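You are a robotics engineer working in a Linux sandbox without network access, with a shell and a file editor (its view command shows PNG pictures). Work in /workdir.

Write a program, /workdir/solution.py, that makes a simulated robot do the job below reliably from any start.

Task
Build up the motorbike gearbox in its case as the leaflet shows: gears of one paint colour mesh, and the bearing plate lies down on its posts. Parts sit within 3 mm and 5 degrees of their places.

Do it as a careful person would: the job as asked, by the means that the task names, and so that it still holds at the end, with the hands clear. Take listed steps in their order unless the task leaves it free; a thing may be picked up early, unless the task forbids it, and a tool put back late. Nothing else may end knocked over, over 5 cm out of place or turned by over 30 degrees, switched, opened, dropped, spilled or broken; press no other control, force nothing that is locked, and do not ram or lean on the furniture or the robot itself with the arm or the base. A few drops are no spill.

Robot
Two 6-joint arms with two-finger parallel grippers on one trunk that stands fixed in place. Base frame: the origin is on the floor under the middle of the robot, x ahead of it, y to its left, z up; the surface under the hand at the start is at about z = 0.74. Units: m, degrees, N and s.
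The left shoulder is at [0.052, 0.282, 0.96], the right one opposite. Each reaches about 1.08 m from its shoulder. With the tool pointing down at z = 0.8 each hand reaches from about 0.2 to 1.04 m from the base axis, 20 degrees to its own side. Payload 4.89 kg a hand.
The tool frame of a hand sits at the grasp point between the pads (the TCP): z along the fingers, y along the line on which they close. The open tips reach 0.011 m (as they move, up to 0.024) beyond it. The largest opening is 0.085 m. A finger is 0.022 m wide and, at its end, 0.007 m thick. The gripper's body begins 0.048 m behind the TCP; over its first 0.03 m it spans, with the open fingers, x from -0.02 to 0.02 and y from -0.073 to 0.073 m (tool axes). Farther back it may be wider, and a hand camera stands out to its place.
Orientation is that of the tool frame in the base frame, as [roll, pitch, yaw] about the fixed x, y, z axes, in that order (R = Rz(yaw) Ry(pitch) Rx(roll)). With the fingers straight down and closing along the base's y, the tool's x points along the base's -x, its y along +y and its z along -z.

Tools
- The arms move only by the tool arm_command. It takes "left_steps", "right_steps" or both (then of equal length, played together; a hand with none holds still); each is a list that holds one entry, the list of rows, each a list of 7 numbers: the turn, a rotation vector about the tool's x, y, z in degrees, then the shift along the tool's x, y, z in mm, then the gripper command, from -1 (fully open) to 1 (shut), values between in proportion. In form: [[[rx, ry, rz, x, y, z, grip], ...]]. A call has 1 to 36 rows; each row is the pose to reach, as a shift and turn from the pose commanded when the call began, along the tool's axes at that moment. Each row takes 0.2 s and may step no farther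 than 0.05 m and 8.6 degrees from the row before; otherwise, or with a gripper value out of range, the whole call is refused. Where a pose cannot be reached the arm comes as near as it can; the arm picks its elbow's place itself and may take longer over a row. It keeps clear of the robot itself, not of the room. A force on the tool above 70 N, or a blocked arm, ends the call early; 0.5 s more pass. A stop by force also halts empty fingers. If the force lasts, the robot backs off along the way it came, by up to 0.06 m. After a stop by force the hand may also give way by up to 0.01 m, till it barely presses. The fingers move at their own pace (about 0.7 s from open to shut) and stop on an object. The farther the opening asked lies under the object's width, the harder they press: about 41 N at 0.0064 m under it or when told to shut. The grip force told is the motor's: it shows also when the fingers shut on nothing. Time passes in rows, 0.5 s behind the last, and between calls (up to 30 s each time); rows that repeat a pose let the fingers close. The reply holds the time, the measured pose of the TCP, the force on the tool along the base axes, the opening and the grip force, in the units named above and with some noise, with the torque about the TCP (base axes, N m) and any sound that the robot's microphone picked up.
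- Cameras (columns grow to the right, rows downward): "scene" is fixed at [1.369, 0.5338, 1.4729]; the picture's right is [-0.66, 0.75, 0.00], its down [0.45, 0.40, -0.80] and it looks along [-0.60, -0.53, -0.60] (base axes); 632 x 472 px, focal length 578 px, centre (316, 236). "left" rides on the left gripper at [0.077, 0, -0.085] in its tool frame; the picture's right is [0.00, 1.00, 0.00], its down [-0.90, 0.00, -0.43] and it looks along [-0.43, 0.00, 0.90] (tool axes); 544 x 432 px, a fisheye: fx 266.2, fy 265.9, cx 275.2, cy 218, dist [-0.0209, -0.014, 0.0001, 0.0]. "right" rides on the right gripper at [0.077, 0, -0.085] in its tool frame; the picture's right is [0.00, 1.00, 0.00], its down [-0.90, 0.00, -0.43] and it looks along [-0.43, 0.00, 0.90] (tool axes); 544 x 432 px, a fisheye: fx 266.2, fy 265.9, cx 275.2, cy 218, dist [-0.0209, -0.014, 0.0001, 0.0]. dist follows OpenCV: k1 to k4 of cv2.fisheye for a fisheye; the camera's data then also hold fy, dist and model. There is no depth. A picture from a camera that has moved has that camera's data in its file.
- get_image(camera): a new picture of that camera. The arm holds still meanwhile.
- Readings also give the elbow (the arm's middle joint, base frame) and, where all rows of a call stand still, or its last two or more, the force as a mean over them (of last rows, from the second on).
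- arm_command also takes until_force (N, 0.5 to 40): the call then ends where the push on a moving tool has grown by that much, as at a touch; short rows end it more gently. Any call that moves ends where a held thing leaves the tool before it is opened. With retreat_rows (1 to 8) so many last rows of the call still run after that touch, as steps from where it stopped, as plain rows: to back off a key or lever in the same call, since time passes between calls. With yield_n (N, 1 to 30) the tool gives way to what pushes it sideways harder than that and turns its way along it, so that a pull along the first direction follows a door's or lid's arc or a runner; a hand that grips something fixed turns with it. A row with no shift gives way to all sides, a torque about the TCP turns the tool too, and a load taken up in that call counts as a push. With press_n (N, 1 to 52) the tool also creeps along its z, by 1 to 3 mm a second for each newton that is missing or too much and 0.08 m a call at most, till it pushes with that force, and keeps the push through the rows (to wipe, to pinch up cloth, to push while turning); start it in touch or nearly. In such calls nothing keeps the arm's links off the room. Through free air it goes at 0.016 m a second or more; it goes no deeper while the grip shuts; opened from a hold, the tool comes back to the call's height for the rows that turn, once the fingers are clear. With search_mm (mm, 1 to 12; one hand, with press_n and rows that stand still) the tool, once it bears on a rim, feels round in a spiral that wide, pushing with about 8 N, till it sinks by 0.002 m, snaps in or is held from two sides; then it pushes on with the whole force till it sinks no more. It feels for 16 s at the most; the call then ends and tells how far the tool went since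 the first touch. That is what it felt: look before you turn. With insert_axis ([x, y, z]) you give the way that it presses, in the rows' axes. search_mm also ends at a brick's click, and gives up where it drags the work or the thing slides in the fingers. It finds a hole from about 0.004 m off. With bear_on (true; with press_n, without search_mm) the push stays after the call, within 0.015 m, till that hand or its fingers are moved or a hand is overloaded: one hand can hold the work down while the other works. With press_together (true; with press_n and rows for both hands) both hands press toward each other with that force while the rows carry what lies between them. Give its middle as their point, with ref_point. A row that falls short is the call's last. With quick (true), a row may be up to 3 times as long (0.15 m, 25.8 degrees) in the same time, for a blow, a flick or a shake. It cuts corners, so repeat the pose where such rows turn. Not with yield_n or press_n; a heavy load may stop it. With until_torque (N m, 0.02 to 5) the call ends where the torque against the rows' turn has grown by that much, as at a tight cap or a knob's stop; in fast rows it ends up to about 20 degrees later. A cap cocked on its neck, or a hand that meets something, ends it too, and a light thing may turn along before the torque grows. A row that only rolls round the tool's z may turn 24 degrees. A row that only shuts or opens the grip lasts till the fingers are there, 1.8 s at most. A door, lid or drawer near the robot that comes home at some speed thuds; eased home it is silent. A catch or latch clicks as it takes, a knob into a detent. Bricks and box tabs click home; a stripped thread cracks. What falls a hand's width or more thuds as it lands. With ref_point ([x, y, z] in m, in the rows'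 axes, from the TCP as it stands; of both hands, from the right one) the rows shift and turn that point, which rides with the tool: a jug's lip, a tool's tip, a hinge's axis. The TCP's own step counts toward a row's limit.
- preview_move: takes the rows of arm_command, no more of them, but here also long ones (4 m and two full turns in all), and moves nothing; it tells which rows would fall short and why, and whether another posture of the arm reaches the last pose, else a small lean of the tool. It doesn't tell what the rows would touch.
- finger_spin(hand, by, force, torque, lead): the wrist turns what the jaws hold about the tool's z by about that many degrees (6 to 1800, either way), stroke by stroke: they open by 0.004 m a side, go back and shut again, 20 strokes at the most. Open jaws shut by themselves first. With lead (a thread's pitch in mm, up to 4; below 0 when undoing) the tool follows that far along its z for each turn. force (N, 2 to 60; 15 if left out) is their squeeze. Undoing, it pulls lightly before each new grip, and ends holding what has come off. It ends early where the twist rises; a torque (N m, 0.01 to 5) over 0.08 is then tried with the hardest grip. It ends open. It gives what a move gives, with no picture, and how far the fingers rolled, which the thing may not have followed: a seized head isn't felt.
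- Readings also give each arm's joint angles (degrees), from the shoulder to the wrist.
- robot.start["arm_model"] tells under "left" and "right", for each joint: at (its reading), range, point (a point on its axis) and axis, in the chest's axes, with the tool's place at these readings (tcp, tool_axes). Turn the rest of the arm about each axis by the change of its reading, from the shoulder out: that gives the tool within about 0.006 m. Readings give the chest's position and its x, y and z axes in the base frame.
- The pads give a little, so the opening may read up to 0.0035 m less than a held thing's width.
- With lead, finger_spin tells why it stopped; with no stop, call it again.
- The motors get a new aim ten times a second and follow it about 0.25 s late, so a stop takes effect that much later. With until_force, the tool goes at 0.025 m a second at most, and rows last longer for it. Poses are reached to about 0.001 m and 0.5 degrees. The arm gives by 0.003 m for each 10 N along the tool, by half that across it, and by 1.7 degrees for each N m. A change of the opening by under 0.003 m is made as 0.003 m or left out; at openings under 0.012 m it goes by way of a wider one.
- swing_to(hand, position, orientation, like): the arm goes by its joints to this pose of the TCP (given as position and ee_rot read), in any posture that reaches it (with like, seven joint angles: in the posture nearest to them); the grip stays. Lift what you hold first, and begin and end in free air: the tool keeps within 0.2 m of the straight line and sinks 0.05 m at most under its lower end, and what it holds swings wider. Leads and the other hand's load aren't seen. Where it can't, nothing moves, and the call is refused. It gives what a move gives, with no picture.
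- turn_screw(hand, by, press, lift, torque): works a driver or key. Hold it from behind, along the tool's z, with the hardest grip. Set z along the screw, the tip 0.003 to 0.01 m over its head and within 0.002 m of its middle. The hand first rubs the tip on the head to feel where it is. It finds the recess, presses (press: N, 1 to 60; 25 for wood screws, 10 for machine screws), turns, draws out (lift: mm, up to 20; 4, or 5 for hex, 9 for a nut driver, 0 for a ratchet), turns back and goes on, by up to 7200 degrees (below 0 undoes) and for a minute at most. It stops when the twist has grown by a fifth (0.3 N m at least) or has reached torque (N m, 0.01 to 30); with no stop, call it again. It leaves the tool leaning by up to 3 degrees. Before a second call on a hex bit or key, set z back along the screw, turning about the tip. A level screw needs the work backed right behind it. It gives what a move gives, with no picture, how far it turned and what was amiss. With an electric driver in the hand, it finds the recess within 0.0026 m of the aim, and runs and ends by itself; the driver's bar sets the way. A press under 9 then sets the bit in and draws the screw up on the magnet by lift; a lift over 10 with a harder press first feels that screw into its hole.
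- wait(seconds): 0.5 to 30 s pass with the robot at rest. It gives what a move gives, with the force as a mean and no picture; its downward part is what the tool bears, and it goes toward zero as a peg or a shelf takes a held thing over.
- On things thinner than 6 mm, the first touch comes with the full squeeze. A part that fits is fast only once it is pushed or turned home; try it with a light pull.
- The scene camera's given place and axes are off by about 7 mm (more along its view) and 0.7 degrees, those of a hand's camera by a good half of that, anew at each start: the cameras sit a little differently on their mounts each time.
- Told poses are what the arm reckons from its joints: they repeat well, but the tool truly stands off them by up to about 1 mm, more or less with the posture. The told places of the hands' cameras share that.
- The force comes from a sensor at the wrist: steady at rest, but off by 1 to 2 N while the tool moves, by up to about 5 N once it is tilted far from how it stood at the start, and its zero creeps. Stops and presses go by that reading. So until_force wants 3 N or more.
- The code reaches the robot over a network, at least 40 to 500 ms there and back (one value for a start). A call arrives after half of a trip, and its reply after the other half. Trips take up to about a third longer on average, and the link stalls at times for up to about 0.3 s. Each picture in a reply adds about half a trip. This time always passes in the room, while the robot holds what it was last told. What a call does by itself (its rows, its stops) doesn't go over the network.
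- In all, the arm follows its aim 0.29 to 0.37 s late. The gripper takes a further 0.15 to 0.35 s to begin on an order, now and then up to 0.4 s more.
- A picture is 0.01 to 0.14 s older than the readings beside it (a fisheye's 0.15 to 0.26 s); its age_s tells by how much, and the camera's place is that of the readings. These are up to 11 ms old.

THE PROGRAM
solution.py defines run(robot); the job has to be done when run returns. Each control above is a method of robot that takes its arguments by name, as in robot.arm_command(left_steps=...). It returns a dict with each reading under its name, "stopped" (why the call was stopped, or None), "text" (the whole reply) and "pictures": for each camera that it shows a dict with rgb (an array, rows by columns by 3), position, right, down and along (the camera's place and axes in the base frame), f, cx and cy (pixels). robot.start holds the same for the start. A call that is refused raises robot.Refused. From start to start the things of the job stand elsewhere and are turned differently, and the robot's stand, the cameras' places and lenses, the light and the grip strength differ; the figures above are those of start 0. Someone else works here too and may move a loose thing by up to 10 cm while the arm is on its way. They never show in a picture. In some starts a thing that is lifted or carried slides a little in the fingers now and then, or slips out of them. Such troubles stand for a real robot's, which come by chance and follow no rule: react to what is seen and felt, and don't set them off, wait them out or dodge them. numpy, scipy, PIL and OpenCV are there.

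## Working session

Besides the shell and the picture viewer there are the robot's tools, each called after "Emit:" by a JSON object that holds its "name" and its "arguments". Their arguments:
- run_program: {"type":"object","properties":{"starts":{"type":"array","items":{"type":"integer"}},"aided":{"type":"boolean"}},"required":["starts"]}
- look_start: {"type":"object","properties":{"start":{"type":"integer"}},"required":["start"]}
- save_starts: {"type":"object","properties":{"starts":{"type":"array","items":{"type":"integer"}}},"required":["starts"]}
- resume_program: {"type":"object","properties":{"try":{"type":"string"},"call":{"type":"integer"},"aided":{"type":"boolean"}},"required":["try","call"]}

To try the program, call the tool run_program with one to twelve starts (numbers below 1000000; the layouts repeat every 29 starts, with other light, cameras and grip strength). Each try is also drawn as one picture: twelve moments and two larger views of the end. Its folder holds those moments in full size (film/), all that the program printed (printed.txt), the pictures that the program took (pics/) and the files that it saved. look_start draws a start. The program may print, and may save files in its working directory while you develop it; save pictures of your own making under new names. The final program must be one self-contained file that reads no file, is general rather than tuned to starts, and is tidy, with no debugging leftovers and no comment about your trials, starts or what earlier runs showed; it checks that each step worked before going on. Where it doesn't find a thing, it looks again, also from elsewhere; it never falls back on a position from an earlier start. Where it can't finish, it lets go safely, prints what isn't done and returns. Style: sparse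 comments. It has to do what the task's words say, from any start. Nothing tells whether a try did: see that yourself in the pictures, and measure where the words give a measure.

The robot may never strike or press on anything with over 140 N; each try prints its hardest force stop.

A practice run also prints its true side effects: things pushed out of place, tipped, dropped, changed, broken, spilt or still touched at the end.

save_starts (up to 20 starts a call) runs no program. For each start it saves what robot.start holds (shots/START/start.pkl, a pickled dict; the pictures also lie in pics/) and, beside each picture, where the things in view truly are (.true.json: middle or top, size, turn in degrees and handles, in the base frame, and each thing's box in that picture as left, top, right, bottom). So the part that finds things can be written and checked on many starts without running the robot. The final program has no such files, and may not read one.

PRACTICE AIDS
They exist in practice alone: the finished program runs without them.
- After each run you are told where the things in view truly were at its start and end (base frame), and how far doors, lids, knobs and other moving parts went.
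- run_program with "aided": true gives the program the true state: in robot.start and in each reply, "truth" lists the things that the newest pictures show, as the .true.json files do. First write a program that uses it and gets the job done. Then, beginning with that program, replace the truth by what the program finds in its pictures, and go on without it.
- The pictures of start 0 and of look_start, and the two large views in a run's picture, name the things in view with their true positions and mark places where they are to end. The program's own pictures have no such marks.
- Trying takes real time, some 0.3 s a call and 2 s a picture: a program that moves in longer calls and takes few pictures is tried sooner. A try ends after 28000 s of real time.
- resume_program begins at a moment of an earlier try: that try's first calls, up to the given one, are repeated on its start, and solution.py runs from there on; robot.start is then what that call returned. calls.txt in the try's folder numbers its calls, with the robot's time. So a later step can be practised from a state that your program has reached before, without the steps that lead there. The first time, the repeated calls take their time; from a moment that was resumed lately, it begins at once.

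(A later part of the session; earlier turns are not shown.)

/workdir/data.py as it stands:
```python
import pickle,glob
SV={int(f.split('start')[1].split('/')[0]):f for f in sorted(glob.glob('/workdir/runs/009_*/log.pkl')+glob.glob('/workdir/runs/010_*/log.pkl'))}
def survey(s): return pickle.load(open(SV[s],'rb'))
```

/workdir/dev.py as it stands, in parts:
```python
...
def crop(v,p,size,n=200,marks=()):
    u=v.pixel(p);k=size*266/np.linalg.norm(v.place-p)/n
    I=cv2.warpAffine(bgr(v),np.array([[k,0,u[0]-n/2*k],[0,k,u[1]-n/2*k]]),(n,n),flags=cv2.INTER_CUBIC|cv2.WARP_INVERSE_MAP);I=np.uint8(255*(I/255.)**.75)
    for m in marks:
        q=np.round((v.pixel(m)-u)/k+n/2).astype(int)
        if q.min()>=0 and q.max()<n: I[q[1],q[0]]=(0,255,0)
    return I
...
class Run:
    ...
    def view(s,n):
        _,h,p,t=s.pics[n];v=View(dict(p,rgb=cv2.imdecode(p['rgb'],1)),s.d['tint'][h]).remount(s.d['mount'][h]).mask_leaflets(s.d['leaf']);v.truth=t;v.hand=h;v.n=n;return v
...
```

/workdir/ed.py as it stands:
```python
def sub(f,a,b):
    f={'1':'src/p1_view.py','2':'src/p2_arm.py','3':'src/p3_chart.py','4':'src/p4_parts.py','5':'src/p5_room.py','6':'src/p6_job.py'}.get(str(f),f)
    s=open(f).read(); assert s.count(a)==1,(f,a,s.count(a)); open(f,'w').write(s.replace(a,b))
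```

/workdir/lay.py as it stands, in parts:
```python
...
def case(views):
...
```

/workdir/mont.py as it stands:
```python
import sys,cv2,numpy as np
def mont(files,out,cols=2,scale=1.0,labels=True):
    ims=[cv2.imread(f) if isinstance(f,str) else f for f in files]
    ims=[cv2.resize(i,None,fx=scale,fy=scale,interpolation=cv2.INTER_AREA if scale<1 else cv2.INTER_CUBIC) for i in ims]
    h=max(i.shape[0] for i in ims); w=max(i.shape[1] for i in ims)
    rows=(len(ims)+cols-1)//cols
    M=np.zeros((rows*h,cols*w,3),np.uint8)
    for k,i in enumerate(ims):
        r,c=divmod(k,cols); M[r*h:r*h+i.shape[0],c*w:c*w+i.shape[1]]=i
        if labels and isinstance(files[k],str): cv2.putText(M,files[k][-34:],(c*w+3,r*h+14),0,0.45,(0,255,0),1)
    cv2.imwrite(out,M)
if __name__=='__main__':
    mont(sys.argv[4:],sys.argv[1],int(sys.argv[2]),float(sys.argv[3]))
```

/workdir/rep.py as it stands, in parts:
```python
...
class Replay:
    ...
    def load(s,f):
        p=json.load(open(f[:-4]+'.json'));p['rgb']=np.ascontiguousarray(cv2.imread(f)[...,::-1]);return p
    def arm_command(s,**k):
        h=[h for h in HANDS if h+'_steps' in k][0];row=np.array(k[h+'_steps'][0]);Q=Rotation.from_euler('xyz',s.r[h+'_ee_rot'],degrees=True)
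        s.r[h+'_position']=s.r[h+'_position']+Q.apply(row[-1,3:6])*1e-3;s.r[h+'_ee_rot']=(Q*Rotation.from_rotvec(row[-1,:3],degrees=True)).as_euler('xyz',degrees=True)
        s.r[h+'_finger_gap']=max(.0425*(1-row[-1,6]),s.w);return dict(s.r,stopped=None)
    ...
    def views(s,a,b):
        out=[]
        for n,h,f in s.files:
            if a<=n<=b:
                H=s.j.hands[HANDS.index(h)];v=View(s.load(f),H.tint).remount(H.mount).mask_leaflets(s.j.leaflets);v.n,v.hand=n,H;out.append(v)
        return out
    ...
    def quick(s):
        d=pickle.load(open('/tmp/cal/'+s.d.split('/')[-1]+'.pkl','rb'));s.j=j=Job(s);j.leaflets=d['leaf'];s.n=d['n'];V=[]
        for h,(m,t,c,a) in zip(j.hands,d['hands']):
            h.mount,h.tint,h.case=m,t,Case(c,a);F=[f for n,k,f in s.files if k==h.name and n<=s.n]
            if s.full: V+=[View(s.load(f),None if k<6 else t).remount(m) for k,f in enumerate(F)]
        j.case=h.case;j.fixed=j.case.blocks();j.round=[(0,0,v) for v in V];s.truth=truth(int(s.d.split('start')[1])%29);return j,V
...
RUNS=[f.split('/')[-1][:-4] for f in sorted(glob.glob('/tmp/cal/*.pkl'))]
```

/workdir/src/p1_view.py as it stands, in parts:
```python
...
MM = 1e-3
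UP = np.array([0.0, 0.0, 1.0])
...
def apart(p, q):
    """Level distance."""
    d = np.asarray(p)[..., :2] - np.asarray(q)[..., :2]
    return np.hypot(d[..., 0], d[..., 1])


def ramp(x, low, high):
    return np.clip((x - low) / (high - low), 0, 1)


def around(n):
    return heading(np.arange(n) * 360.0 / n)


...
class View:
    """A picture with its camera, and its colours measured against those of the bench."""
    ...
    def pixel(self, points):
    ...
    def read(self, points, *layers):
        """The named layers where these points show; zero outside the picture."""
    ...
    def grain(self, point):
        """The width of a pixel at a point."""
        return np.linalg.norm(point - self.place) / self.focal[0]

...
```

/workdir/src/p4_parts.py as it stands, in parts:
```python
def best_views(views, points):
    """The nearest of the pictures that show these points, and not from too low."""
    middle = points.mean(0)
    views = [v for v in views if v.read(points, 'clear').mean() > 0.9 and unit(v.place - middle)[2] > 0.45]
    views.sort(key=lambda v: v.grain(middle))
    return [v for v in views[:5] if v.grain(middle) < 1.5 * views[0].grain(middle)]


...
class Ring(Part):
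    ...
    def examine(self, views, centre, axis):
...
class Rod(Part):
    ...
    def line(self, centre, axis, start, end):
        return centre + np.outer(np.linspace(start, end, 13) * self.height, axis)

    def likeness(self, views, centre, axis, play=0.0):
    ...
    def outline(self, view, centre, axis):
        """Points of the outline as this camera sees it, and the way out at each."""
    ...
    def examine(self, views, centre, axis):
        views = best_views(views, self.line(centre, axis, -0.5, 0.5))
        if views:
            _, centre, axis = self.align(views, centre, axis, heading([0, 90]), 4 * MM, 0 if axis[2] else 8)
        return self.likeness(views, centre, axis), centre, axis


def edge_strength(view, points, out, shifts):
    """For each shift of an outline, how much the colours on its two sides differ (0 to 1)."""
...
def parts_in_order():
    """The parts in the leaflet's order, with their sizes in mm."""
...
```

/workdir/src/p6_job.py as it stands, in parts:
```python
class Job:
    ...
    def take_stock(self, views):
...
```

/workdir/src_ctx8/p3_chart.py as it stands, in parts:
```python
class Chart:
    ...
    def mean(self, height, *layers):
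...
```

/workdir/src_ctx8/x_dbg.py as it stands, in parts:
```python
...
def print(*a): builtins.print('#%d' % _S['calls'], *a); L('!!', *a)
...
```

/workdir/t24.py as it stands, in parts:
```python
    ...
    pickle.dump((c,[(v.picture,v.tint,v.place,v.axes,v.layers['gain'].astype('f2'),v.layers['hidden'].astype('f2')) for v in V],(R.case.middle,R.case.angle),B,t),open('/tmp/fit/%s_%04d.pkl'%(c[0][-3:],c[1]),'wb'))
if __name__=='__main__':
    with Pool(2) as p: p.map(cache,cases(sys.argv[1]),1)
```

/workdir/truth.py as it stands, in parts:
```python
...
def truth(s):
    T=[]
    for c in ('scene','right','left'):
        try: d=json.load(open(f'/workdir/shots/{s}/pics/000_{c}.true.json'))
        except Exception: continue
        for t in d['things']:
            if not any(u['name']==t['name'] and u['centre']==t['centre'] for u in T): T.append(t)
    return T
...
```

```bash
cd /workdir && cat src/p5_room.py src/p5b_fall.py; cat ed.py mk.sh chk.py; cat t33.py; cat runs/046_start77777/printed.txt runs/046_start654321/printed.txt | cut -c1-150
```

```text
def block(start, end, radius, top):
    """Something solid up to a height, within a radius of a level line."""
    return np.array([*start[:2], *end[:2], radius, top])


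def from_line(points, start, end):
    run, offset = end - start, points - start
    share = np.clip((offset * run).sum(-1) / ((run * run).sum(-1) + 1e-12), 0, 1)
    return np.linalg.norm(offset - share[..., None] * run, axis=-1)


def covered(points, blocks, margin):
    inside = np.zeros(points.shape[:-1], bool)
    for b in blocks:
        inside |= from_line(points[..., :2], b[:2], b[2:4]) < b[4] + margin
    return inside


class Clutter:
    """Whatever else stands about: the places, level by level, through which no picture shows the bench."""
    LEVELS = np.array([0.0, 0.015, 0.03, 0.06, 0.1, 0.15])

    def __init__(self, chart, case):
        self.chart, solid = chart, []
        for height in self.LEVELS[:-1]:
            clear, bench, green = chart.stack(height, 'bench', 'green')
            solid.append((clear.sum(0) > 2.5) & ((bench + green).max(0) < 0.5))
        self.solid = np.logical_and.accumulate(solid) & ~ndimage.binary_dilation(case.holds(chart.points), iterations=5)
        self.forget([])

    def forget(self, blocks):
        self.solid &= ~covered(self.chart.points, blocks, 0.01)
        self.solid[:, 0, 0] = True
        self.reach = np.array([ndimage.distance_transform_edt(~level) - 1 for level in self.solid]) * self.chart.step

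    def distance(self, points):
        cells = np.int32(np.round((points[:, :2] - self.chart.points[0, 0, :2]) / self.chart.step))
        inside = np.clip(cells, 0, np.subtract(self.solid.shape[1:], 1))
        level = self.reach[:, inside[:, 0], inside[:, 1]] + apart(cells, inside) * self.chart.step
        return np.hypot(np.maximum(level, 0), np.maximum(points[:, 2] - TABLE - self.LEVELS[1:, None], 0)).min(0)


class Room:
    """What stands on the bench, and the ways past it."""

    def __init__(self, leaflets, blocks, clutter):
        self.leaflets, self.blocks, self.clutter = leaflets, blocks, clutter

    def ways_out(self, hand, part, poses, gap):
        """From poses that hold a part: up till it is free, then back along the fingers; and the room on each way."""
        tops = [b[5] - part.centre[2] + part.height / 2 for b in self.blocks if covered(part.centre, [b], 0)]
        poses = hand.unwound(poses)
        lifted = shifted(poses, (max(tops, default=0) + 8 * MM) * UP)
        ways = np.stack([poses, lifted, backed(lifted, 0.03)], 1)
        return ways, self.clearance(hand, ways.reshape(-1, 5), gap).reshape(-1, 3).min(1)

    def distance(self, centres, radii):
        """How far each ball is from all that stands about; far ones count as 0.04 m."""
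        radii = np.broadcast_to(radii, centres.shape[:-1])
        free = np.full(radii.shape, 0.04)
        top, heel = LEAFLET_TOP[::2], LEAFLET_HEEL[::2]
        for stand in self.leaflets:
            q = turned(centres - at_height(stand, TABLE), -stand[2])
            near = (abs(q[..., 1]) < 0.32) & (abs(q[..., 0] + 0.1) < 0.21) & (q[..., 2] < 0.37)
            x, y, z = q[near].T
            side = np.minimum(from_line(np.c_[x, z], np.zeros(2), top), from_line(np.c_[x, z], heel, top))
            side[(x < z / top[1] * top[0]) & (x > heel[0] + z / top[1] * (top[0] - heel[0]))] = 0
            gap = np.hypot(side, np.maximum(abs(y) - LEAFLET_HALF, 0)) - radii[near] - 5 * MM
            free[near] = np.minimum(free[near], gap)
        low = centres[..., 2] - radii < TABLE + 0.18
        points, reach, least = centres[low], radii[low], free[low]
        if self.clutter:
            least = np.minimum(least, self.clutter.distance(points) - reach)
        for b in self.blocks:
            span = apart(b[:2], b[2:4]) / 2 + b[4] + 0.04
            near = (points[:, 2] - reach < b[5] + 0.04) & (abs(points[:, 0] - (b[0] + b[2]) / 2) - reach < span)
            near &= abs(points[:, 1] - (b[1] + b[3]) / 2) - reach < span
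            if near.any():
                level, above = from_line(points[near, :2], b[:2], b[2:4]) - b[4], points[near, 2] - b[5]
                gap = np.where((level > 0) & (above > 0), np.hypot(level, above), np.maximum(level, above))
                least[near] = np.minimum(least[near], gap - reach[near])
        free[low] = least
        return free

    def clearance(self, hand, poses, gap, load=(), slack=0):
        """The least room round arm, hand and load in each pose; negative also where it can't be reached."""
        reached, arm, arm_radii = hand.shape(poses, slack)
        balls, poses = np.vstack([hand_balls(gap), *load]), poses[reached]
        centres = np.concatenate([poses[:, None, :3] + balls[:, :3] @ tool_axes(poses).swapaxes(1, 2), arm[reached]], 1)
        radii = np.r_[balls[:, 3], arm_radii]
        over_bench = centres[..., 2] - radii - TABLE
        over_bench[:, :24] = over_bench[:, len(balls) - len(load):len(balls)] = 1
        room = np.full(len(reached), -1.0)
        room[reached] = np.minimum(self.distance(centres, radii), over_bench).min(1)
        return room

    def route(self, hand, start, goal, gap, load=()):
        """Poses to pass on straight lines, the goal last; None if no way is found."""
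        ends, random = np.array([start, goal]), np.random.default_rng(0)
        tight = self.clearance(hand, ends, gap, load, 1)
        drawn_in = make_pose(ends[:, :3] - 0.15 * unit(ends[:, :3] - hand.base) + 0.05 * UP, ends[:, 3])

        def length(a, b):
            return np.linalg.norm((a - b) * (1, 1, 1, 0.001, 0.002), axis=-1)

        def roomy(poses):
            needed = (np.maximum(tight, -0.01) - 1.5 * MM + 0.1 * length(poses[:, None], ends)).min(1)
            return self.clearance(hand, poses, gap, load, 1) > np.minimum(needed, margin)

        for count, margin in ((40, 0.022), (150, 0.014), (300, 0.006)):
            nodes = start + np.clip(random.uniform(-0.6, 1.6, (count, 1)), 0, 1) * (goal - start)
            nodes += random.normal(size=(count, 5)) * (0.15, 0.15, 0, 20, 25) * random.random((count, 1)) ** 2
            nodes[:, 2] += random.random(count) * (TABLE + 0.42 - nodes[:, 2])
            nodes = np.vstack([shifted(ends, 0.04 * UP), shifted(ends, 0.1 * UP), backed(ends, 0.06), drawn_in, nodes])
            nodes = np.vstack([ends, nodes[roomy(nodes)]])
            queue, done = [(0.0, 0.0, [0])], set()
            for _ in range(12 * count):
                while queue and queue[0][2][-1] in done:
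                    heapq.heappop(queue)
                if not queue:
                    break
                _, cost, path = heapq.heappop(queue)
                if len(path) > 1 and not roomy(between(*nodes[path[-2:]], 0.012, 5.0)).all():
                    continue
                if path[-1] == 1:
                    return list(nodes[path[1:]])
                done.add(path[-1])
                costs = cost + length(nodes, nodes[path[-1]]) + 0.05
                for k, guess in enumerate(costs + 1.3 * length(nodes, goal)):
                    if k not in done:
                        heapq.heappush(queue, (guess, costs[k], path + [k]))
        return None


def fill_hull(image, pixels, value):
    cv2.fillConvexPoly(image, cv2.convexHull(np.int32(pixels * 16)), value, shift=4)


def ray_heights(view, blocks):
    """For each pixel, the height at which its ray meets one of the blocks."""
    heights = np.zeros_like(view.layers['grey'])
    for z, b in itertools.product(TABLE + np.arange(2, 112, 2) * MM, blocks):
        if z < b[5] + MM:
            rims = view.pixel([at_height(p, z) + around(12) * b[4] for p in np.linspace(b[:2], b[2:4], 5)])
            for k in range(4):
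                fill_hull(heights, np.vstack(rims[k:k + 2]), z)
    return heights


class Change:
    """What pictures show that earlier ones from the same poses did not, apart from the parts that are known."""

    def __init__(self, pairs, case, leaflets, fixed, known):
        self.views, self.case, self.room = [view for view, _ in pairs], case, Room(leaflets, fixed + known, None)
        for view, earlier in pairs:
            pixels = np.dstack(np.indices(view.layers['grey'].shape)[::-1])
            points = view.place + view.ray(pixels) * (view.place[2] - TABLE)
            clear = ndimage.minimum_filter(view.layers['clear'] * earlier.read(points, 'clear'), 11) > 250
            step = np.subtract(*(np.log(cv2.GaussianBlur(v.colour(points), (0, 0), 0.8) + 12) for v in (view, earlier)))
            step -= np.median(step[clear], 0)
            step = cv2.medianBlur(abs(step.mean(2) + 0.1) - 0.1 + 3 * step.std(2), 3)
            new = ramp(step / np.clip(ndimage.maximum_filter(cv2.blur(step, (5, 5)), 13), 0.5, 1.4), 0.15, 0.45)
            bench = np.maximum(view.layers['bench'], view.layers['green']) / 255 * ~case.holds(view.onto(pixels, TABLE))
            clear &= ndimage.maximum_filter(ray_heights(view, known), 5) == 0
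            gain = (new * (1 - bench) - (1 - new) * (1 + bench)) * clear
            view.layers.update(gain=np.float32(gain), hidden=ray_heights(view, fixed))

    def blobs(self, size):
        """Where several pictures agree on something new, the plainest first."""
        chart = Chart(self.views, self.case.middle - 0.45, self.case.middle + 0.45, 4 * MM)
        levels, votes = np.arange(6, 125, 8) * MM, []
        for height in levels:
            _, gain, hidden = chart.stack(height, 'gain', 'hidden')
            votes.append(ndimage.gaussian_filter(np.maximum((gain * (hidden < TABLE + height)).sum(0) - 1, 0), size / 0.016))
        peaks = chart.peaks(np.max(votes, 0), levels[np.argmax(votes, 0)], 0.2, size)
        return [place + height * UP for _, place, height in peaks]

    @staticmethod
    def gains(views, pieces, grow=0):
        """The gain of each pixel that shows these pieces, or of those in a band round them."""
        gains = [[]]
        for view in views:
            pixels = view.pixel(pieces)
            low, high = np.int32(np.maximum([pixels.min((0, 1)) - 5, pixels.max((0, 1)) + 6], 0))
            gain, hidden = (view.layers[name][low[1]:high[1], low[0]:high[0]] for name in ('gain', 'hidden'))
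            if gain.size:
                mask = np.zeros(gain.shape, np.uint8)
                for piece in pixels:
                    fill_hull(mask, piece - low, 1)
                if grow:
                    mask = cv2.dilate(mask, None, iterations=grow) - cv2.dilate(mask, None)
                gains.append(gain[(mask > 0) & (gain != 0) & (hidden < pieces[..., 2].mean() + 2 * MM)])
        return np.concatenate(gains)

    def fit(self, part, centre):
        """(likeness, centre, axis) of the part laid over what is new at a place."""
        views = [view for view in self.views if view.read(centre + around(8) * 0.01, 'gain').any()]
        views = sorted(views, key=lambda view: view.grain(centre))[:8]
        if isinstance(part, Ring) and self.case.holds(centre) and views:
            found = self.fit_face(part, views, centre)
            if found[0] > 0.45:
                return found
        likeness, centre, axis = self.fit_outline(part, views, centre)
        return likeness * (self.room.distance(centre[None], 0)[0] > 0), centre, axis

    def fit_face(self, ring, views, centre):
        """In the case, shadows hide a ring's outline, but not its painted face."""
        radii = np.array([BORE - 2 * MM, BORE + 1.5 * MM, ring.painted - 2 * MM, ring.painted + 2 * MM])
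        circles = around(16) * radii[:, None, None]
        for view in views:
            bright = view.layers[ring.paint] * np.float32(np.max([view.layers[name] for name in 'rgb'], 0))
            view.layers['face'] = bright / (ndimage.maximum_filter(bright, int(0.016 / view.grain(centre))) + 2000)

        def contrast(tops, turn):
            points = tops[..., None, None, :] + circles @ Rotation.from_rotvec([*turn, 0]).as_matrix().T
            face, hidden, clear = np.swapaxes([view.read(points, 'face', 'hidden', 'clear') for view in views], 0, 1)
            seen = clear * (hidden < points[..., 2] + 4 * MM)
            return (face * seen).sum((0, -1)) / (seen.sum((0, -1)) + 8) @ (-1, 1, 1, -1)

        line = np.arange(-30, 31, 2.5) * MM
        tops = at_height(centre, TABLE) + patch(line, line, np.arange(23, 45, 4) * MM)
        start = np.r_[tops[np.argmax(contrast(tops, (0, 0)) * (self.room.distance(tops, 0) > 0))], 0, 0]
        state, likeness = climb(lambda s: contrast(s[:3], s[3:]), start, np.r_[np.full(3, 3 * MM), 0.3, 0.3])
        axis = Rotation.from_rotvec([*state[3:], 0]).apply(UP)
        return likeness, state[:3] - axis * ring.height / 2, axis

    def fit_outline(self, part, views, centre):
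        shape, floor = part.pieces(), TABLE + self.case.floors(centre)[-1]

        def posed(state):
            pieces = state[:3] + shape @ Rotation.from_rotvec(state[3:]).as_matrix().T
            return pieces, max(floor - pieces[..., 2].min(), 0)

        def score(state):
            pieces, sunk = posed(state)
            return self.gains(views, pieces).sum() - 10 * (sunk / MM) ** 2

        steps = np.r_[np.full(3, 5 * MM), np.full(3, 0.25)]
        starts = [np.r_[centre + posed(np.r_[centre, turn])[1] * UP, turn] for turn in part.turns()]
        state = max((climb(score, start, steps) for start in starts), key=lambda found: found[1])[0]
        state = climb(score, state, steps)[0]
        inside, outside = (self.gains(views, posed(state)[0], grow) > 0 for grow in (0, 4))
        axis = Rotation.from_rotvec(state[3:]).apply(UP)
        likeness = inside.sum() / (inside.size + 50) - outside.sum() / (outside.size + 1)
        body = np.linspace(state[:3], posed(state)[0].reshape(-1, 3), 5)[2:4]
        paint = max([view.read(body, part.paint).mean() for view in views], default=0)
        return likeness * ramp(paint, 0.1, 0.3), state[:3], axis * np.sign(axis[2])
def sub(f,a,b):
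    f={'1':'src/p1_view.py','2':'src/p2_arm.py','3':'src/p3_chart.py','4':'src/p4_parts.py','5':'src/p5_room.py','6':'src/p6_job.py'}.get(str(f),f)
    s=open(f).read(); assert s.count(a)==1,(f,a,s.count(a)); open(f,'w').write(s.replace(a,b))
cd /workdir; cat src/p*.py $1 > solution.py; python3 -m py_compile solution.py; rm -rf __pycache__/solution*
"""montage: the last hand pictures, cropped round the case"""
import sys,glob,json,re,numpy as np,cv2
from dev import *
rows=[]
for d in sorted(glob.glob('runs/%s_start*'%sys.argv[1])):
    fs=sorted(glob.glob(d+'/pics/*.png'),key=lambda f:int(f.split('/')[-1].split('_')[0]))
    def ld(f):
        p=json.load(open(f[:-4]+'.json'));p['rgb']=np.ascontiguousarray(cv2.imread(f)[...,::-1]);return View(p)
    v=ld(fs[-1]);tcp=v.place+v.told_axes@np.array([0,0.077*0.9-0.085*0.43,0.077*0.43+0.085*0.9])
    c=np.array([tcp[0],tcp[1],0.81]);tiles=[]
    for f in [fs[k] for k in (-9,-8,-6,-5,-4,-2)]:
        v=ld(f);z=unit(c-v.place);x=unit(np.cross(z,UP));y=np.cross(z,x)
        g=np.linspace(-.1,.1,200);h=np.linspace(-.07,.07,140)
        tiles.append(np.uint8(np.clip(v.colour(c+g[None,:,None]*x+h[:,None,None]*y)/255,0,1)**.6*255)[...,::-1])
    t=np.ascontiguousarray(np.hstack(tiles));cv2.putText(t,d.split('start')[1],(4,18),0,.6,(0,255,255),2);rows.append(t)
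cv2.imwrite('v/a.png',np.vstack(rows))
from rep import *
r=Replay('046_start77777');r.aims(375,900)
r=Replay('046_start123456');r.aims(235,290)
Trying again: the blue output gear slipped out of the fingers.
Trying again: the thrust collar slipped out of the fingers.
Trying again: the fingers did not get the thrust collar.
Trying again: the fingers did not get the thrust collar.
Trying again: the fingers did not get the thrust collar.
Trying again: the fingers did not get the thrust collar.
Stopped: the thrust collar was not found.
Not fitted: thrust collar, thrust collar, case dowel, case dowel, selector drum, bearing plate.
Trying again: the fingers did not get the case dowel.
Trying again: the fingers did not get the case dowel.
Trying again: the fingers met something on their way to the case dowel.
Trying again: the fingers did not get the case dowel.
Trying again: the left arm fell short of its aim (stopped in row 6 (left hand): the force on the tool passed its limit at 94 N (the readings are from 
Trying again: the left arm fell short of its aim (stopped in row 4 (left hand): the force on the tool passed its limit at 89 N (the readings are from 
Trying again: the left arm fell short of its aim (stopped in row 4 (left hand): the force on the tool passed its limit at 79 N (the readings are from 
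Trying again: the left arm fell short of its aim (stopped in row 4 (left hand): the force on the tool passed its limit at 84 N (the readings are from 
Trying again: the left arm fell short of its aim (stopped in row 5 (left hand): the force on the tool passed its limit at 107 N (the readings are from
Trying again: the left arm fell short of its aim (stopped in row 4 (left hand): the force on the tool passed its limit at 88 N (the readings are from 
Trying again: the left arm fell short of its aim (stopped in row 4 (left hand): the force on the tool passed its limit at 88 N (the readings are from 
Trying again: the left arm fell short of its aim (stopped in row 5 (left hand): the force on the tool passed its limit at 87 N (the readings are from 
Trying again: the left arm fell short of its aim (stopped in row 4 (left hand): the force on the tool passed its limit at 89 N (the readings are from 
Trying again: the left arm fell short of its aim (stopped in row 5 (left hand): the force on the tool passed its limit at 92 N (the readings are from 
Trying again: the left arm fell short of its aim (stopped in row 4 (left hand): the force on the tool passed its limit at 95 N (the readings are from 
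Stopped: too many tries with the case dowel.
Stopped: the left arm fell short of its aim (out of reach).
Stopped: the left arm fell short of its aim (stopped in row 3 (left hand): the force on the tool passed its limit at 111 N (the readings are from afte
Not fitted: case dowel, selector drum, bearing plate.
```

```bash
cd /workdir && ls runs/046_start654321 && head -c 600 runs/046_start654321/calls.txt; grep -n -i "passed its limit" runs/046_start654321/calls.txt | head -3 | cut -c1-200; tail -n 42 runs/046_start654321/calls.txt | cut -c1-220; cat t31.py t32.py
```

```text
calls.txt
film
film.png
pics
printed.txt
solution.py
1 3.8 s arm_command
2 7.8 s arm_command
3 10.8 s arm_command
4 11.2 s get_image
5 14.0 s arm_command
6 14.3 s get_image
7 17.0 s arm_command
8 17.3 s get_image
9 23.0 s arm_command
10 24.2 s arm_command
11 24.6 s get_image
12 27.8 s arm_command
13 28.2 s get_image
14 32.2 s arm_command
15 35.2 s arm_command
16 35.6 s get_image
17 38.4 s arm_command
18 38.8 s get_image
19 41.4 s arm_command
20 41.8 s get_image
21 47.4 s arm_command
22 48.7 s arm_command
23 49.0 s get_image
24 52.3 s arm_command
25 52.6 s get_image
26 56.7 s arm_command
27 67.7 s arm_command
28 69.0 s arm_command
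29 69.3 s get_i700 1628.9 s arm_command
701 1630.3 s arm_command
702 1633.4 s arm_command
703 1633.7 s get_image
704 1636.6 s arm_command
705 1636.9 s get_image
706 1639.6 s arm_command
707 1639.9 s get_image
708 1645.6 s arm_command
709 1646.8 s arm_command
710 1647.2 s get_image
711 1650.4 s arm_command
712 1650.8 s get_image
713 1655.0 s arm_command
714 1655.4 s get_image
715 1658.2 s arm_command
716 1658.6 s get_image
717 1661.4 s arm_command
718 1661.8 s get_image
719 1664.6 s arm_command
720 1665.0 s get_image
721 1687.1 s arm_command
722 1692.6 s arm_command
723 1694.0 s arm_command
724 1699.3 s arm_command
725 1702.3 s arm_command
726 1704.1 s arm_command
727 1705.5 s arm_command
728 1707.5 s arm_command
729 1709.6 s arm_command
730 1711.7 s arm_command
731 1713.8 s arm_command
732 1715.8 s arm_command
733 1717.7 s arm_command
734 1719.6 s arm_command
735 1721.7 s arm_command
736 1723.6 s arm_command
737 1725.7 s arm_command
738 1728.0 s arm_command
739 1730.1 s arm_command
740 1731.7 s arm_command
741 1733.0 s arm_command
from rep import *
r=Replay('046_start654321');j,V=r.job();print(r.n,j.case.middle,j.case.angle)
sg=Job.sightings
def f(s,p,c):
    a=sg(s,p,c);print(p.name,[(np.int32(x[0][:2]*1e3).tolist(),round(float(p.examine(c.views,*x)[0]),2)) for x in a]);return a
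Job.sightings=f
j.take_stock(V);print(j.leaflets)
r.aims(90,215);r.aims(500,640)
from rep import *
r=Replay('046_start654321');j,V=r.job();j.take_stock(V);p=j.parts[13]
T=[]
for a,b in ((544,546),(556,560),(501,503),(516,518)):
    W=r.views(a,b);p.centre={544:np.array([.811,-.349,.753]),556:np.array([.811,-.349,.753]),501:np.array([.92,.084,.753]),516:np.array([.846,.096,.753])}[a];p.axis=UP
    print(a,p.inspect(W));T+=[crop(v,p.centre,.07) for v in W[:2 if a>520 else 1]]
c=np.array([.678,.425,.753]);W=sorted(V,key=lambda v:v.grain(c));W=[v for v in W if v.read(c[None],'clear')[0]>.5][:6]
T+=[crop(v,c,.07) for v in W];print([(round(v.grain(c)*1e3,2),round(float(p.likeness([v],c,UP,.002)),2)) for v in W])
T+=[0*T[0]]*(12-len(T))
cv2.imwrite('v/a.png',np.vstack([np.hstack(T[:6]),np.hstack(T[6:12])]))
```

```bash
cd /workdir && cp -r src src_ctx9 && rm -f v/a.png && sed -i 's/j,V=r.job();j.take_stock(V);p=j.parts\[13\]/j,V=r.quick();p=j.parts[13]/' t32.py && python t32.py
```

```text
544 (np.float64(0.48247700454323117), array([ 0.815, -0.351,  0.753]), array([0., 0., 1.]))
556 (np.float64(0.5002164840698242), array([ 0.815, -0.351,  0.753]), array([0., 0., 1.]))
501 (np.float64(0.7855139374732971), array([0.921, 0.083, 0.753]), array([0., 0., 1.]))
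516 (np.float64(0.8232110142707825), array([0.847, 0.096, 0.753]), array([0., 0., 1.]))
[(np.float64(1.49), 0.84), (np.float64(1.58), 0.01), (np.float64(1.68), 0.85), (np.float64(1.72), 0.3), (np.float64(1.73), 0.25), (np.float64(1.76), 0.01)]
```

View /workdir/v/a.png

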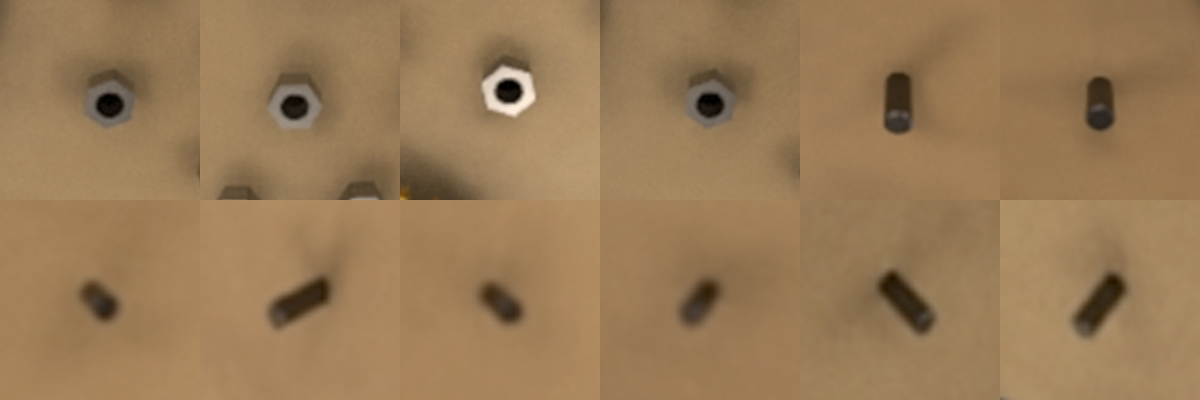

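```bash
cd /workdir && cat truth.py; python - <<'E'
from dev import *
import collections
C=collections.Counter()
for s in range(29):
    T=truth(s)
    C.update({k.rstrip('0123456789# ') for k in (T if isinstance(T,dict) else [t['name'] for t in T])})
print(C); T=truth(654321%29); print(type(T), list(T.items())[:2] if isinstance(T,dict) else T[:2])
E
ls runs | tail -50 | tr '\n' ' '
```

```text
import json,glob,pickle,numpy as np
def truth(s):
    T=[]
    for c in ('scene','right','left'):
        try: d=json.load(open(f'/workdir/shots/{s}/pics/000_{c}.true.json'))
        except Exception: continue
        for t in d['things']:
            if not any(u['name']==t['name'] and u['centre']==t['centre'] for u in T): T.append(t)
    return T
def start(s): return pickle.load(open(f'/workdir/shots/{s}/start.pkl','rb'))
Counter({'first output gear': 29, 'second input gear': 29, 'input shaft': 29, 'bearing plate': 29, 'second output gear': 29, 'fourth output gear': 29, 'third output gear': 29, 'case dowel': 29, 'output shaft': 29, 'thrust collar': 29, 'third input gear': 29, 'selector drum': 29, 'fourth input gear': 29, 'first input gear': 29})
<class 'list'> [{'name': 'input shaft', 'centre': [0.648, 0.216, 0.795], 'size': [0.019, 0.019, 0.098], 'yaw': 92.0, 'tilt': 0, 'foot_top_z': [0.746, 0.844], 'box': [315, 183, 323, 219]}, {'name': 'output shaft', 'centre': [0.703, 0.218, 0.795], 'size': [0.019, 0.019, 0.098], 'yaw': 92.0, 'tilt': 0, 'foot_top_z': [0.746, 0.844], 'box': [335, 191, 343, 227]}]
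039_start146 040_start141 040_start142 040_start143 040_start145 040_start146 040_start147 040_start151 041_start152 041_start153 041_start154 041_start155 041_start156 041_start157 041_start158 042_start159 042_start160 042_start161 042_start162 042_start163 042_start164 042_start165 043_start166 043_start167 043_start168 043_start169 043_start170 043_start171 043_start172 044_start173 044_start174 044_start175 044_start176 044_start177 044_start178 044_start179 045_start180 045_start181 045_start182 045_start183 045_start184 045_start185 045_start186 046_start123456 046_start187 046_start400002 046_start5009 046_start654321 046_start77777 046_start999983 
```

```bash
cd /workdir && cat > ds.py <<'E'
"""labelled crops of dowel / collar candidates -> /tmp/ds"""
from rep import *
import copy,os
def cut(v,p,size=.06):
    u=v.pixel(p);k=int(size/v.grain(p))+4;lo=np.int32(np.clip(u-k,0,(540,428)));hi=np.int32(np.maximum(u+k,lo+2))
    d=dict(v.__dict__);d['layers']={n:l[lo[1]:hi[1],lo[0]:hi[0]].copy() for n,l in v.layers.items()};d['middle']=v.middle-lo
    d['picture']=dict(dist=v.picture['dist']);return d
def mk(d):
    v=View.__new__(View);v.__dict__.update(d);v.picture['rgb']=np.dstack([v.layers[c] for c in 'rgb']);return v
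if __name__=='__main__':
  os.makedirs('/tmp/ds',exist_ok=True)
  for name in RUNS[int(sys.argv[1])::2]:
    if os.path.exists('/tmp/ds/%s.pkl'%name): continue
    r=Replay(name);j,V=r.quick();out=[];D=[np.array(t['centre']) for t in r.truth if 'dowel' in t['name']]
    p=j.parts[12];g=p.guesses;G=[]
    def hook(*a):
        G.extend(g(*a));return G
    p.guesses=hook;j.parts[13].guesses=lambda *a:[]
    j.take_stock(V)
    for c,a in G:
        W=best_views(V,p.line(c,a,-.5,.5))
        out.append(('far',min(apart(c,d) for d in D)<.008 and a[2]>0,c,a,apart(c,j.case.middle),[cut(v,c,.035) for v in W]))
    for n,h,f in r.files:
        if n>r.n:
            q=json.load(open(f[:-4]+'.json'));R=np.array([q[k] for k in('right','down','along')]).T;t=q['position']+R@[0,.0328,.1096];z=R@[0,-.43,.9]
            aim=t+z*(.753-t[2])/z[2]
            for d in D+[np.array([.811,-.349,.753])]*('654321' in name):
                if apart(aim,d)<.008 and t[2]<.87: out.append(('near',any(d is e for e in D),d,UP,n,[cut(v,d,.035) for v in r.views(n,n)]))
    pickle.dump((D,out),open('/tmp/ds/%s.pkl'%name,'wb'))
E
export OMP_NUM_THREADS=1; time (python ds.py 0 & python ds.py 1; wait); ls /tmp/ds | wc -l; du -sh /tmp/ds
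```

```text
2
13M	/tmp/dsTraceback (most recent call last):
  File "/workdir/ds.py", line 29, in <module>
    pickle.dump((D,out),open('/tmp/ds/%s.pkl'%name,'wb'))
    ~~~~~~~~~~~^^^^^^^^^^^^^^^^^^^^^^^^^^^^^^^^^^^^^^^^^^
_pickle.PicklingError: Can't pickle <function <lambda> at 0x7fb58eaaf420>: attribute lookup <lambda> on __main__ failed
Traceback (most recent call last):
  File "/workdir/ds.py", line 29, in <module>
    pickle.dump((D,out),open('/tmp/ds/%s.pkl'%name,'wb'))
    ~~~~~~~~~~~^^^^^^^^^^^^^^^^^^^^^^^^^^^^^^^^^^^^^^^^^^
_pickle.PicklingError: Can't pickle <function <lambda> at 0x7f0416487420>: attribute lookup <lambda> on __main__ failed

real	0m29.862s
user	0m57.154s
sys	0m0.642s
```

```bash
cd /workdir && sed -i "s/d=dict(v.__dict__);/d=dict(v.__dict__);d.pop('hand',0);/" ds.py && rm /tmp/ds/* && export OMP_NUM_THREADS=1; time (python ds.py 0 & python ds.py 1; wait); ls /tmp/ds | wc -l; du -sh /tmp/ds
```

```text
Still running in the background as job /tmp/bash_jobs.1000/0aee5a033764 (pid 4821).
```

```bash
cd /workdir && cat > t35.py <<'E'
from ds import *
p=parts_in_order()[12];S=[]
for f in sorted(glob.glob('/tmp/ds/0*.pkl')):
    D,out=pickle.load(open(f,'rb'));name=f[8:-4];groups=[];last=None
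    for kind,lab,c,a,x,W in out:
        W=[mk(d) for d in W]
        if kind=='near' and last and last[0]=='near' and apart(last[2],c)<.001 and x-last[4]<5: groups[-1][5].extend(W)
        else: groups.append([kind,lab,c,a,x,W])
        last=(kind,lab,c,a,x)
    for g in groups:
        l,g[2],g[3]=p.examine(g[5],g[2],g[3]);S.append((name,l,*g[:5],[v.__dict__ for v in g[5]]))
    n=len({tuple(np.round(min(D,key=lambda d:apart(d,g[2])),3)) for g in groups if g[0]=='far' and g[1]})
    if n<2: print(name,len(D),'guessed',n)
pickle.dump(S,open('/tmp/ds/all.pkl','wb'))
for kind in('far','near'):
    for lab in (1,0):
        L=np.sort([s[1] for s in S if s[2]==kind and s[3]==lab]);print(kind,lab,len(L),L[:14] if lab else L[::-1][:24])
E
time python t35.py
```

```text
042_start163 2 guessed 1
far 1 69 [0.275 0.317 0.499 0.503 0.568 0.593 0.594 0.609 0.615 0.621 0.643 0.652 0.655 0.676]
far 0 294 [0.773 0.624 0.599 0.534 0.451 0.449 0.419 0.415 0.36  0.358 0.33  0.329 0.312 0.305 0.302 0.3   0.297 0.276 0.27  0.269 0.268 0.257 0.25  0.25 ]
near 1 64 [0.438 0.443 0.611 0.68  0.683 0.739 0.74  0.74  0.749 0.755 0.766 0.769 0.771 0.771]
near 0 2 [0.5   0.482]
real	0m11.171s
user	0m9.735s
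sys	0m1.249s
```

```bash
cd /workdir && cat /tmp/bash_jobs.1000/0aee5a033764/std* | tail -12; cat > t36.py <<'E'
from ds import *
S=pickle.load(open('/tmp/ds/all.pkl','rb'));rows=[]
F=sorted([s for s in S if not s[3] and s[2]=='far'],key=lambda s:-s[1])[:12]+sorted([s for s in S if s[3]],key=lambda s:s[1])[:6]
for s in F:
    T=[crop(mk(d),s[4],.06,100) for d in s[7][:4]];T+=[0*T[0]]*(4-len(T));t=np.hstack(T);cv2.putText(t,'%s %.2f %s'%(s[0][9:],s[1],s[2]),(2,10),0,.35,(0,255,255));rows.append(t);print(s[0],s[4],s[5][2],end='; ')
cv2.imwrite('v/a.png',np.vstack([np.hstack(rows[k:k+3]) for k in range(0,18,3)]))
E
rm v/a.png; python t36.py
```

```text
real	11m4.325s
user	16m3.063s
sys	0m26.858s
33
143M	/tmp/ds
042_start163 [ 0.871 -0.075  0.745] 0.0; 046_start123456 [ 0.814 -0.548  0.753] 1.0; 044_start175 [0.572 0.41  0.753] 1.0; 043_start168 [ 0.812 -0.35   0.753] 1.0; 042_start159 [0.562 0.394 0.753] 1.0; 044_start175 [0.571 0.418 0.745] 0.0; 044_start174 [ 0.602 -0.128  0.753] 1.0; 042_start163 [ 0.865 -0.074  0.753] 1.0; 046_start654321 [ 0.811 -0.349  0.753] 1.0; 041_start158 [ 0.989 -0.36   0.753] 1.0; 043_start171 [0.729 0.441 0.753] 1.0; 044_start177 [ 0.69  -0.41   0.753] 1.0; 046_start654321 [0.678 0.425 0.753] 1.0; 042_start161 [0.984 0.154 0.753] 1.0; 042_start163 [ 0.877 -0.075  0.745] 1.0; 042_start163 [ 0.868 -0.075  0.745] 1.0; 043_start168 [0.677 0.426 0.753] 1.0; 043_start166 [0.907 0.118 0.753] 1.0; 
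```

View /workdir/v/a.png

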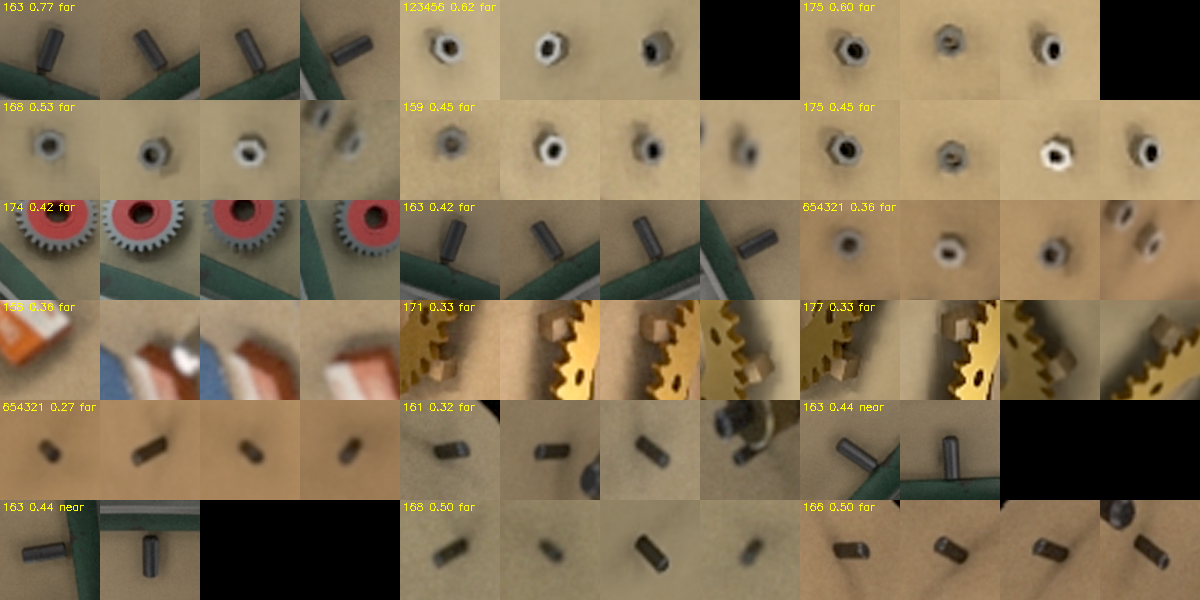

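```bash
cd /workdir && cat > t37.py <<'E'
from ds import *
S=pickle.load(open('/tmp/ds/all.pkl','rb'));p=parts_in_order()[12];R=[]
for s in S:
    if '163' in s[0] and apart(s[4],(.87,-.075))<.02:
        if s[5][2]: continue
        s=list(s);s[3]=True
    W=best_views([mk(d) for d in s[7]],p.line(s[4],s[5],-.5,.5));c,a=s[4],s[5];F=[]
    for v in W:
        rim,out=p.outline(v,c,a);st=edge_strength(v,rim,out,np.zeros((1,3)))[0];b,g=np.mean(v.read(rim+4*MM*out,'bench','green'),1)
        ins=v.read(rim-2.5*MM*out,'light');body=p.line(c,a,-.4,.4)
        F.append([st,b+g,np.median(v.read(p.line(c,a,-.3,.3),'light')),np.percentile(ins,50),np.percentile(ins,80),v.read(body,'steel').mean(),v.read(rim-2.5*MM*out,'steel').mean(),v.read(rim-2.5*MM*out,'bench').mean()])
    if F: R.append((s[3],s[1],s[0],s[2],np.median(F,0)))
T=np.array([r[4] for r in R if r[0]]);print('st  bench shade in50 in80 steelbody steelin benchin');print(np.percentile(T,[0,2,10,50,90,98,100],axis=0))
for r in sorted([r for r in R if not r[0]],key=lambda r:-r[1])[:22]: print(r[2][9:],r[3],'%.2f'%r[1],r[4])
E
python t37.py
```

```text
st  bench shade in50 in80 steelbody steelin benchin
[[ 0.407  0.569 -1.678 -1.736 -1.381  0.787  0.422  0.   ]
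 [ 0.501  0.612 -1.445 -1.439 -1.25   0.918  0.559  0.   ]
 [ 0.563  0.66  -1.369 -1.303 -1.078  0.974  0.713  0.003]
 [ 0.797  1.    -1.184 -1.134 -0.885  0.995  0.93   0.095]
 [ 0.85   1.    -0.942 -0.922 -0.635  1.     0.997  0.347]
 [ 0.878  1.    -0.886 -0.867 -0.417  1.     1.     0.536]
 [ 0.886  1.    -0.812 -0.794 -0.37   1.     1.     0.623]]
123456 far 0.62 [ 0.624  0.827 -0.923 -0.302  0.162  0.928  0.729  0.265]
175 far 0.60 [ 0.599  0.835 -0.878 -0.645 -0.107  0.976  0.553  0.39 ]
168 far 0.53 [ 0.534  0.794 -0.878 -0.362 -0.078  0.979  0.664  0.285]
654321 near 0.50 [ 0.5    0.771 -2.036 -0.048  0.011  1.     0.837  0.147]
654321 near 0.48 [ 0.495  0.838 -2.009 -0.066  0.034  1.     0.766  0.223]
159 far 0.45 [ 0.567  0.855 -0.886 -0.423  0.047  0.937  0.553  0.444]
175 far 0.45 [ 0.505  0.887 -0.505 -0.344  0.118  0.797  0.444  0.559]
174 far 0.42 [ 0.514  0.53  -0.911 -1.071 -0.689  0.978  0.93   0.124]
654321 far 0.36 [ 0.541  0.795 -0.769 -0.395 -0.067  0.937  0.74   0.245]
158 far 0.36 [ 0.467  0.496 -0.879 -0.506  0.142  0.483  0.329  0.328]
171 far 0.33 [ 0.621  0.424 -1.095 -0.911 -0.47   0.775  0.511  0.429]
177 far 0.33 [ 0.621  0.4   -1.291 -0.987 -0.694  0.937  0.623  0.353]
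162 far 0.31 [ 0.493  0.426 -1.104 -0.772 -0.623  0.74   0.429  0.445]
159 far 0.30 [ 0.6    0.451 -1.002 -0.835 -0.63   0.714  0.411  0.469]
154 far 0.30 [ 0.48   0.424 -1.05  -0.913 -0.753  0.78   0.582  0.452]
174 far 0.30 [ 0.596  0.362 -1.436 -0.927 -0.698  0.969  0.558  0.34 ]
159 far 0.30 [ 0.493  0.418 -1.245 -1.056 -0.862  0.976  0.839  0.147]
154 far 0.28 [ 0.577  0.387 -1.113 -0.831 -0.538  0.779  0.468  0.407]
167 far 0.27 [ 0.593  0.425 -1.018 -0.909 -0.528  0.796  0.514  0.478]
400002 far 0.27 [ 0.604  0.398 -1.325 -0.982 -0.816  0.904  0.694  0.355]
153 far 0.27 [ 0.618  0.373 -1.05  -0.926 -0.626  0.795  0.536  0.432]
172 far 0.26 [ 0.419  0.404 -0.999 -0.881 -0.788  1.     0.929  0.068]
```

```bash
cd /workdir && PYTHONPATH=. python - <<'E'
from ed import sub
sub(4,"""        ends = centre + np.outer([1] if axis[2] else [1, -1], axis) * (self.height / 2 - 7 * MM * (1 - axis[2]))
""","""        ends = centre + np.outer([self.long] if axis[2] else [1, -1], axis) * (self.height / 2 - 7 * MM * (1 - axis[2]))
""")
sub(4,"""            if not self.long:
                bench, green = np.mean(view.read(rim + 4 * MM * out, 'bench', 'green'), 1)
                strength *= ramp(bench + green, 0.15, 0.6) * (1 + 0.7 * green)
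            steel = view.read(ends[:, None] + around(8) * 2.5 * MM, 'steel').mean(1)
            steel *= 1 - view.read(ends[:, None] + beside, 'steel').mean(1) * (1 - axis[2])
            light, bare = view.read(self.line(centre, axis, -0.3, 0.3), 'light', 'bench')
""","""            steel = view.read(ends[:, None] + around(8) * 2.5 * MM, 'steel').mean(1)
            steel *= 1 - view.read(ends[:, None] + beside, 'steel').mean(1) * (1 - axis[2])
            light, bare = view.read(self.line(centre, axis, -0.3, 0.3), 'light', 'bench')
            if not self.long:
                # A dowel stands free and, unlike a nut, is dark right out to its outline.
                bench, green = np.mean(view.read(rim + 4 * MM * out, 'bench', 'green'), 1)
                strength *= ramp(bench + green, 0.15, 0.6) * (1 + 0.7 * green)
                light = view.read(rim - 2.5 * MM * out, 'light')
""")
sub(4,"(-4, -3, -0.85, -0.6)","(-4, -3, -0.8, -0.55)")
E
cat > t38.py <<'E'
from ds import *
S=pickle.load(open('/tmp/ds/all.pkl','rb'));p=parts_in_order()[12];R=[]
for s in S:
    lab=s[3]
    if '163' in s[0] and apart(s[4],(.87,-.075))<.02:
        if s[5][2]: continue
        lab=True
    R.append((s[2],lab,p.likeness([mk(d) for d in s[7]],s[4],s[5]),s[1],s[0]))
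for kind in('far','near'):
    for lab in (1,0):
        L=sorted([r for r in R if r[0]==kind and r[1]==lab],key=lambda r:r[2]*(2*lab-1));print(kind,lab,len(L),' '.join('%s:%.2f(%.2f)'%(r[4][9:],r[2],r[3]) for r in L[:10]))
E
python t38.py; cat lk.py; ls runs | grep -c .; ls runs/*/log.pkl | wc -l
```

```text
far 1 70 179:0.59(0.59) 999983:0.59(0.59) 400002:0.61(0.61) 157:0.62(0.62) 179:0.62(0.62) 164:0.64(0.64) 400002:0.65(0.65) 400002:0.68(0.68) 179:0.69(0.69) 165:0.71(0.71)
far 0 292 181:0.54(0.17) 165:0.53(0.16) 177:0.47(0.17) 174:0.42(0.42) 185:0.39(0.19) 400002:0.39(0.00) 159:0.39(0.30) 170:0.39(0.20) 152:0.38(0.05) 123456:0.37(0.17)
near 1 62 179:0.61(0.61) 400002:0.68(0.68) 999983:0.68(0.68) 152:0.74(0.74) 166:0.74(0.74) 165:0.74(0.74) 154:0.75(0.75) 152:0.76(0.76) 183:0.77(0.77) 183:0.77(0.77)
near 0 2 654321:0.00(0.48) 654321:0.00(0.50)
import glob,re,collections,sys,numpy as np
D=collections.defaultdict(list);F=collections.defaultdict(list)
for pat in sys.argv[1:]:
  for f in glob.glob('runs/%s_*/dbg.txt'%pat):
    for l in open(f):
        m=re.search(r'inspect (.*?) (\d\.\d\d) \[.*?\] \[.*?\] (true\[(.*?)\]|-)',l)
        if m:
            e=np.linalg.norm([float(x) for x in m[4].split()]) if m[4] else 99
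            (D if e<4 else F)[m[1]].append(float(m[2]))
for k in D: print(k,len(D[k]),sorted(D[k])[:5],'med',np.median(D[k]),'| off:',sorted(F[k])[::-1][:6])
171
111
```

```bash
cd /workdir && cat > t36.py <<'E'
from ds import *
S=pickle.load(open('/tmp/ds/all.pkl','rb'));rows=[];p=parts_in_order()[12]
S=[(s[0],p.likeness([mk(d) for d in s[7]],s[4],s[5]),*s[2:]) for s in S if not s[3] and not ('163' in s[0] and apart(s[4],(.87,-.075))<.02)]
for s in sorted(S,key=lambda s:-s[1])[:9]:
    T=[crop(mk(d),s[4],.07,100) for d in s[7][:4]];T+=[0*T[0]]*(4-len(T));t=np.hstack(T);cv2.putText(t,'%s %.2f %s'%(s[0][9:],s[1],s[2]),(2,10),0,.35,(0,255,255));rows.append(t);print(s[4],end='; ')
cv2.imwrite('v/a.png',np.vstack([np.hstack(rows[k:k+3]) for k in range(0,9,3)]))
E
rm v/a.png; python t36.py
```

```text
[ 0.721 -0.099  0.759]; [ 0.731 -0.201  0.759]; [ 0.679 -0.174  0.759]; [ 0.602 -0.128  0.753]; [ 0.816 -0.395  0.753]; [ 0.69  -0.273  0.753]; [0.695 0.264 0.753]; [ 0.755 -0.4    0.753]; [ 0.689 -0.334  0.753]; 
```

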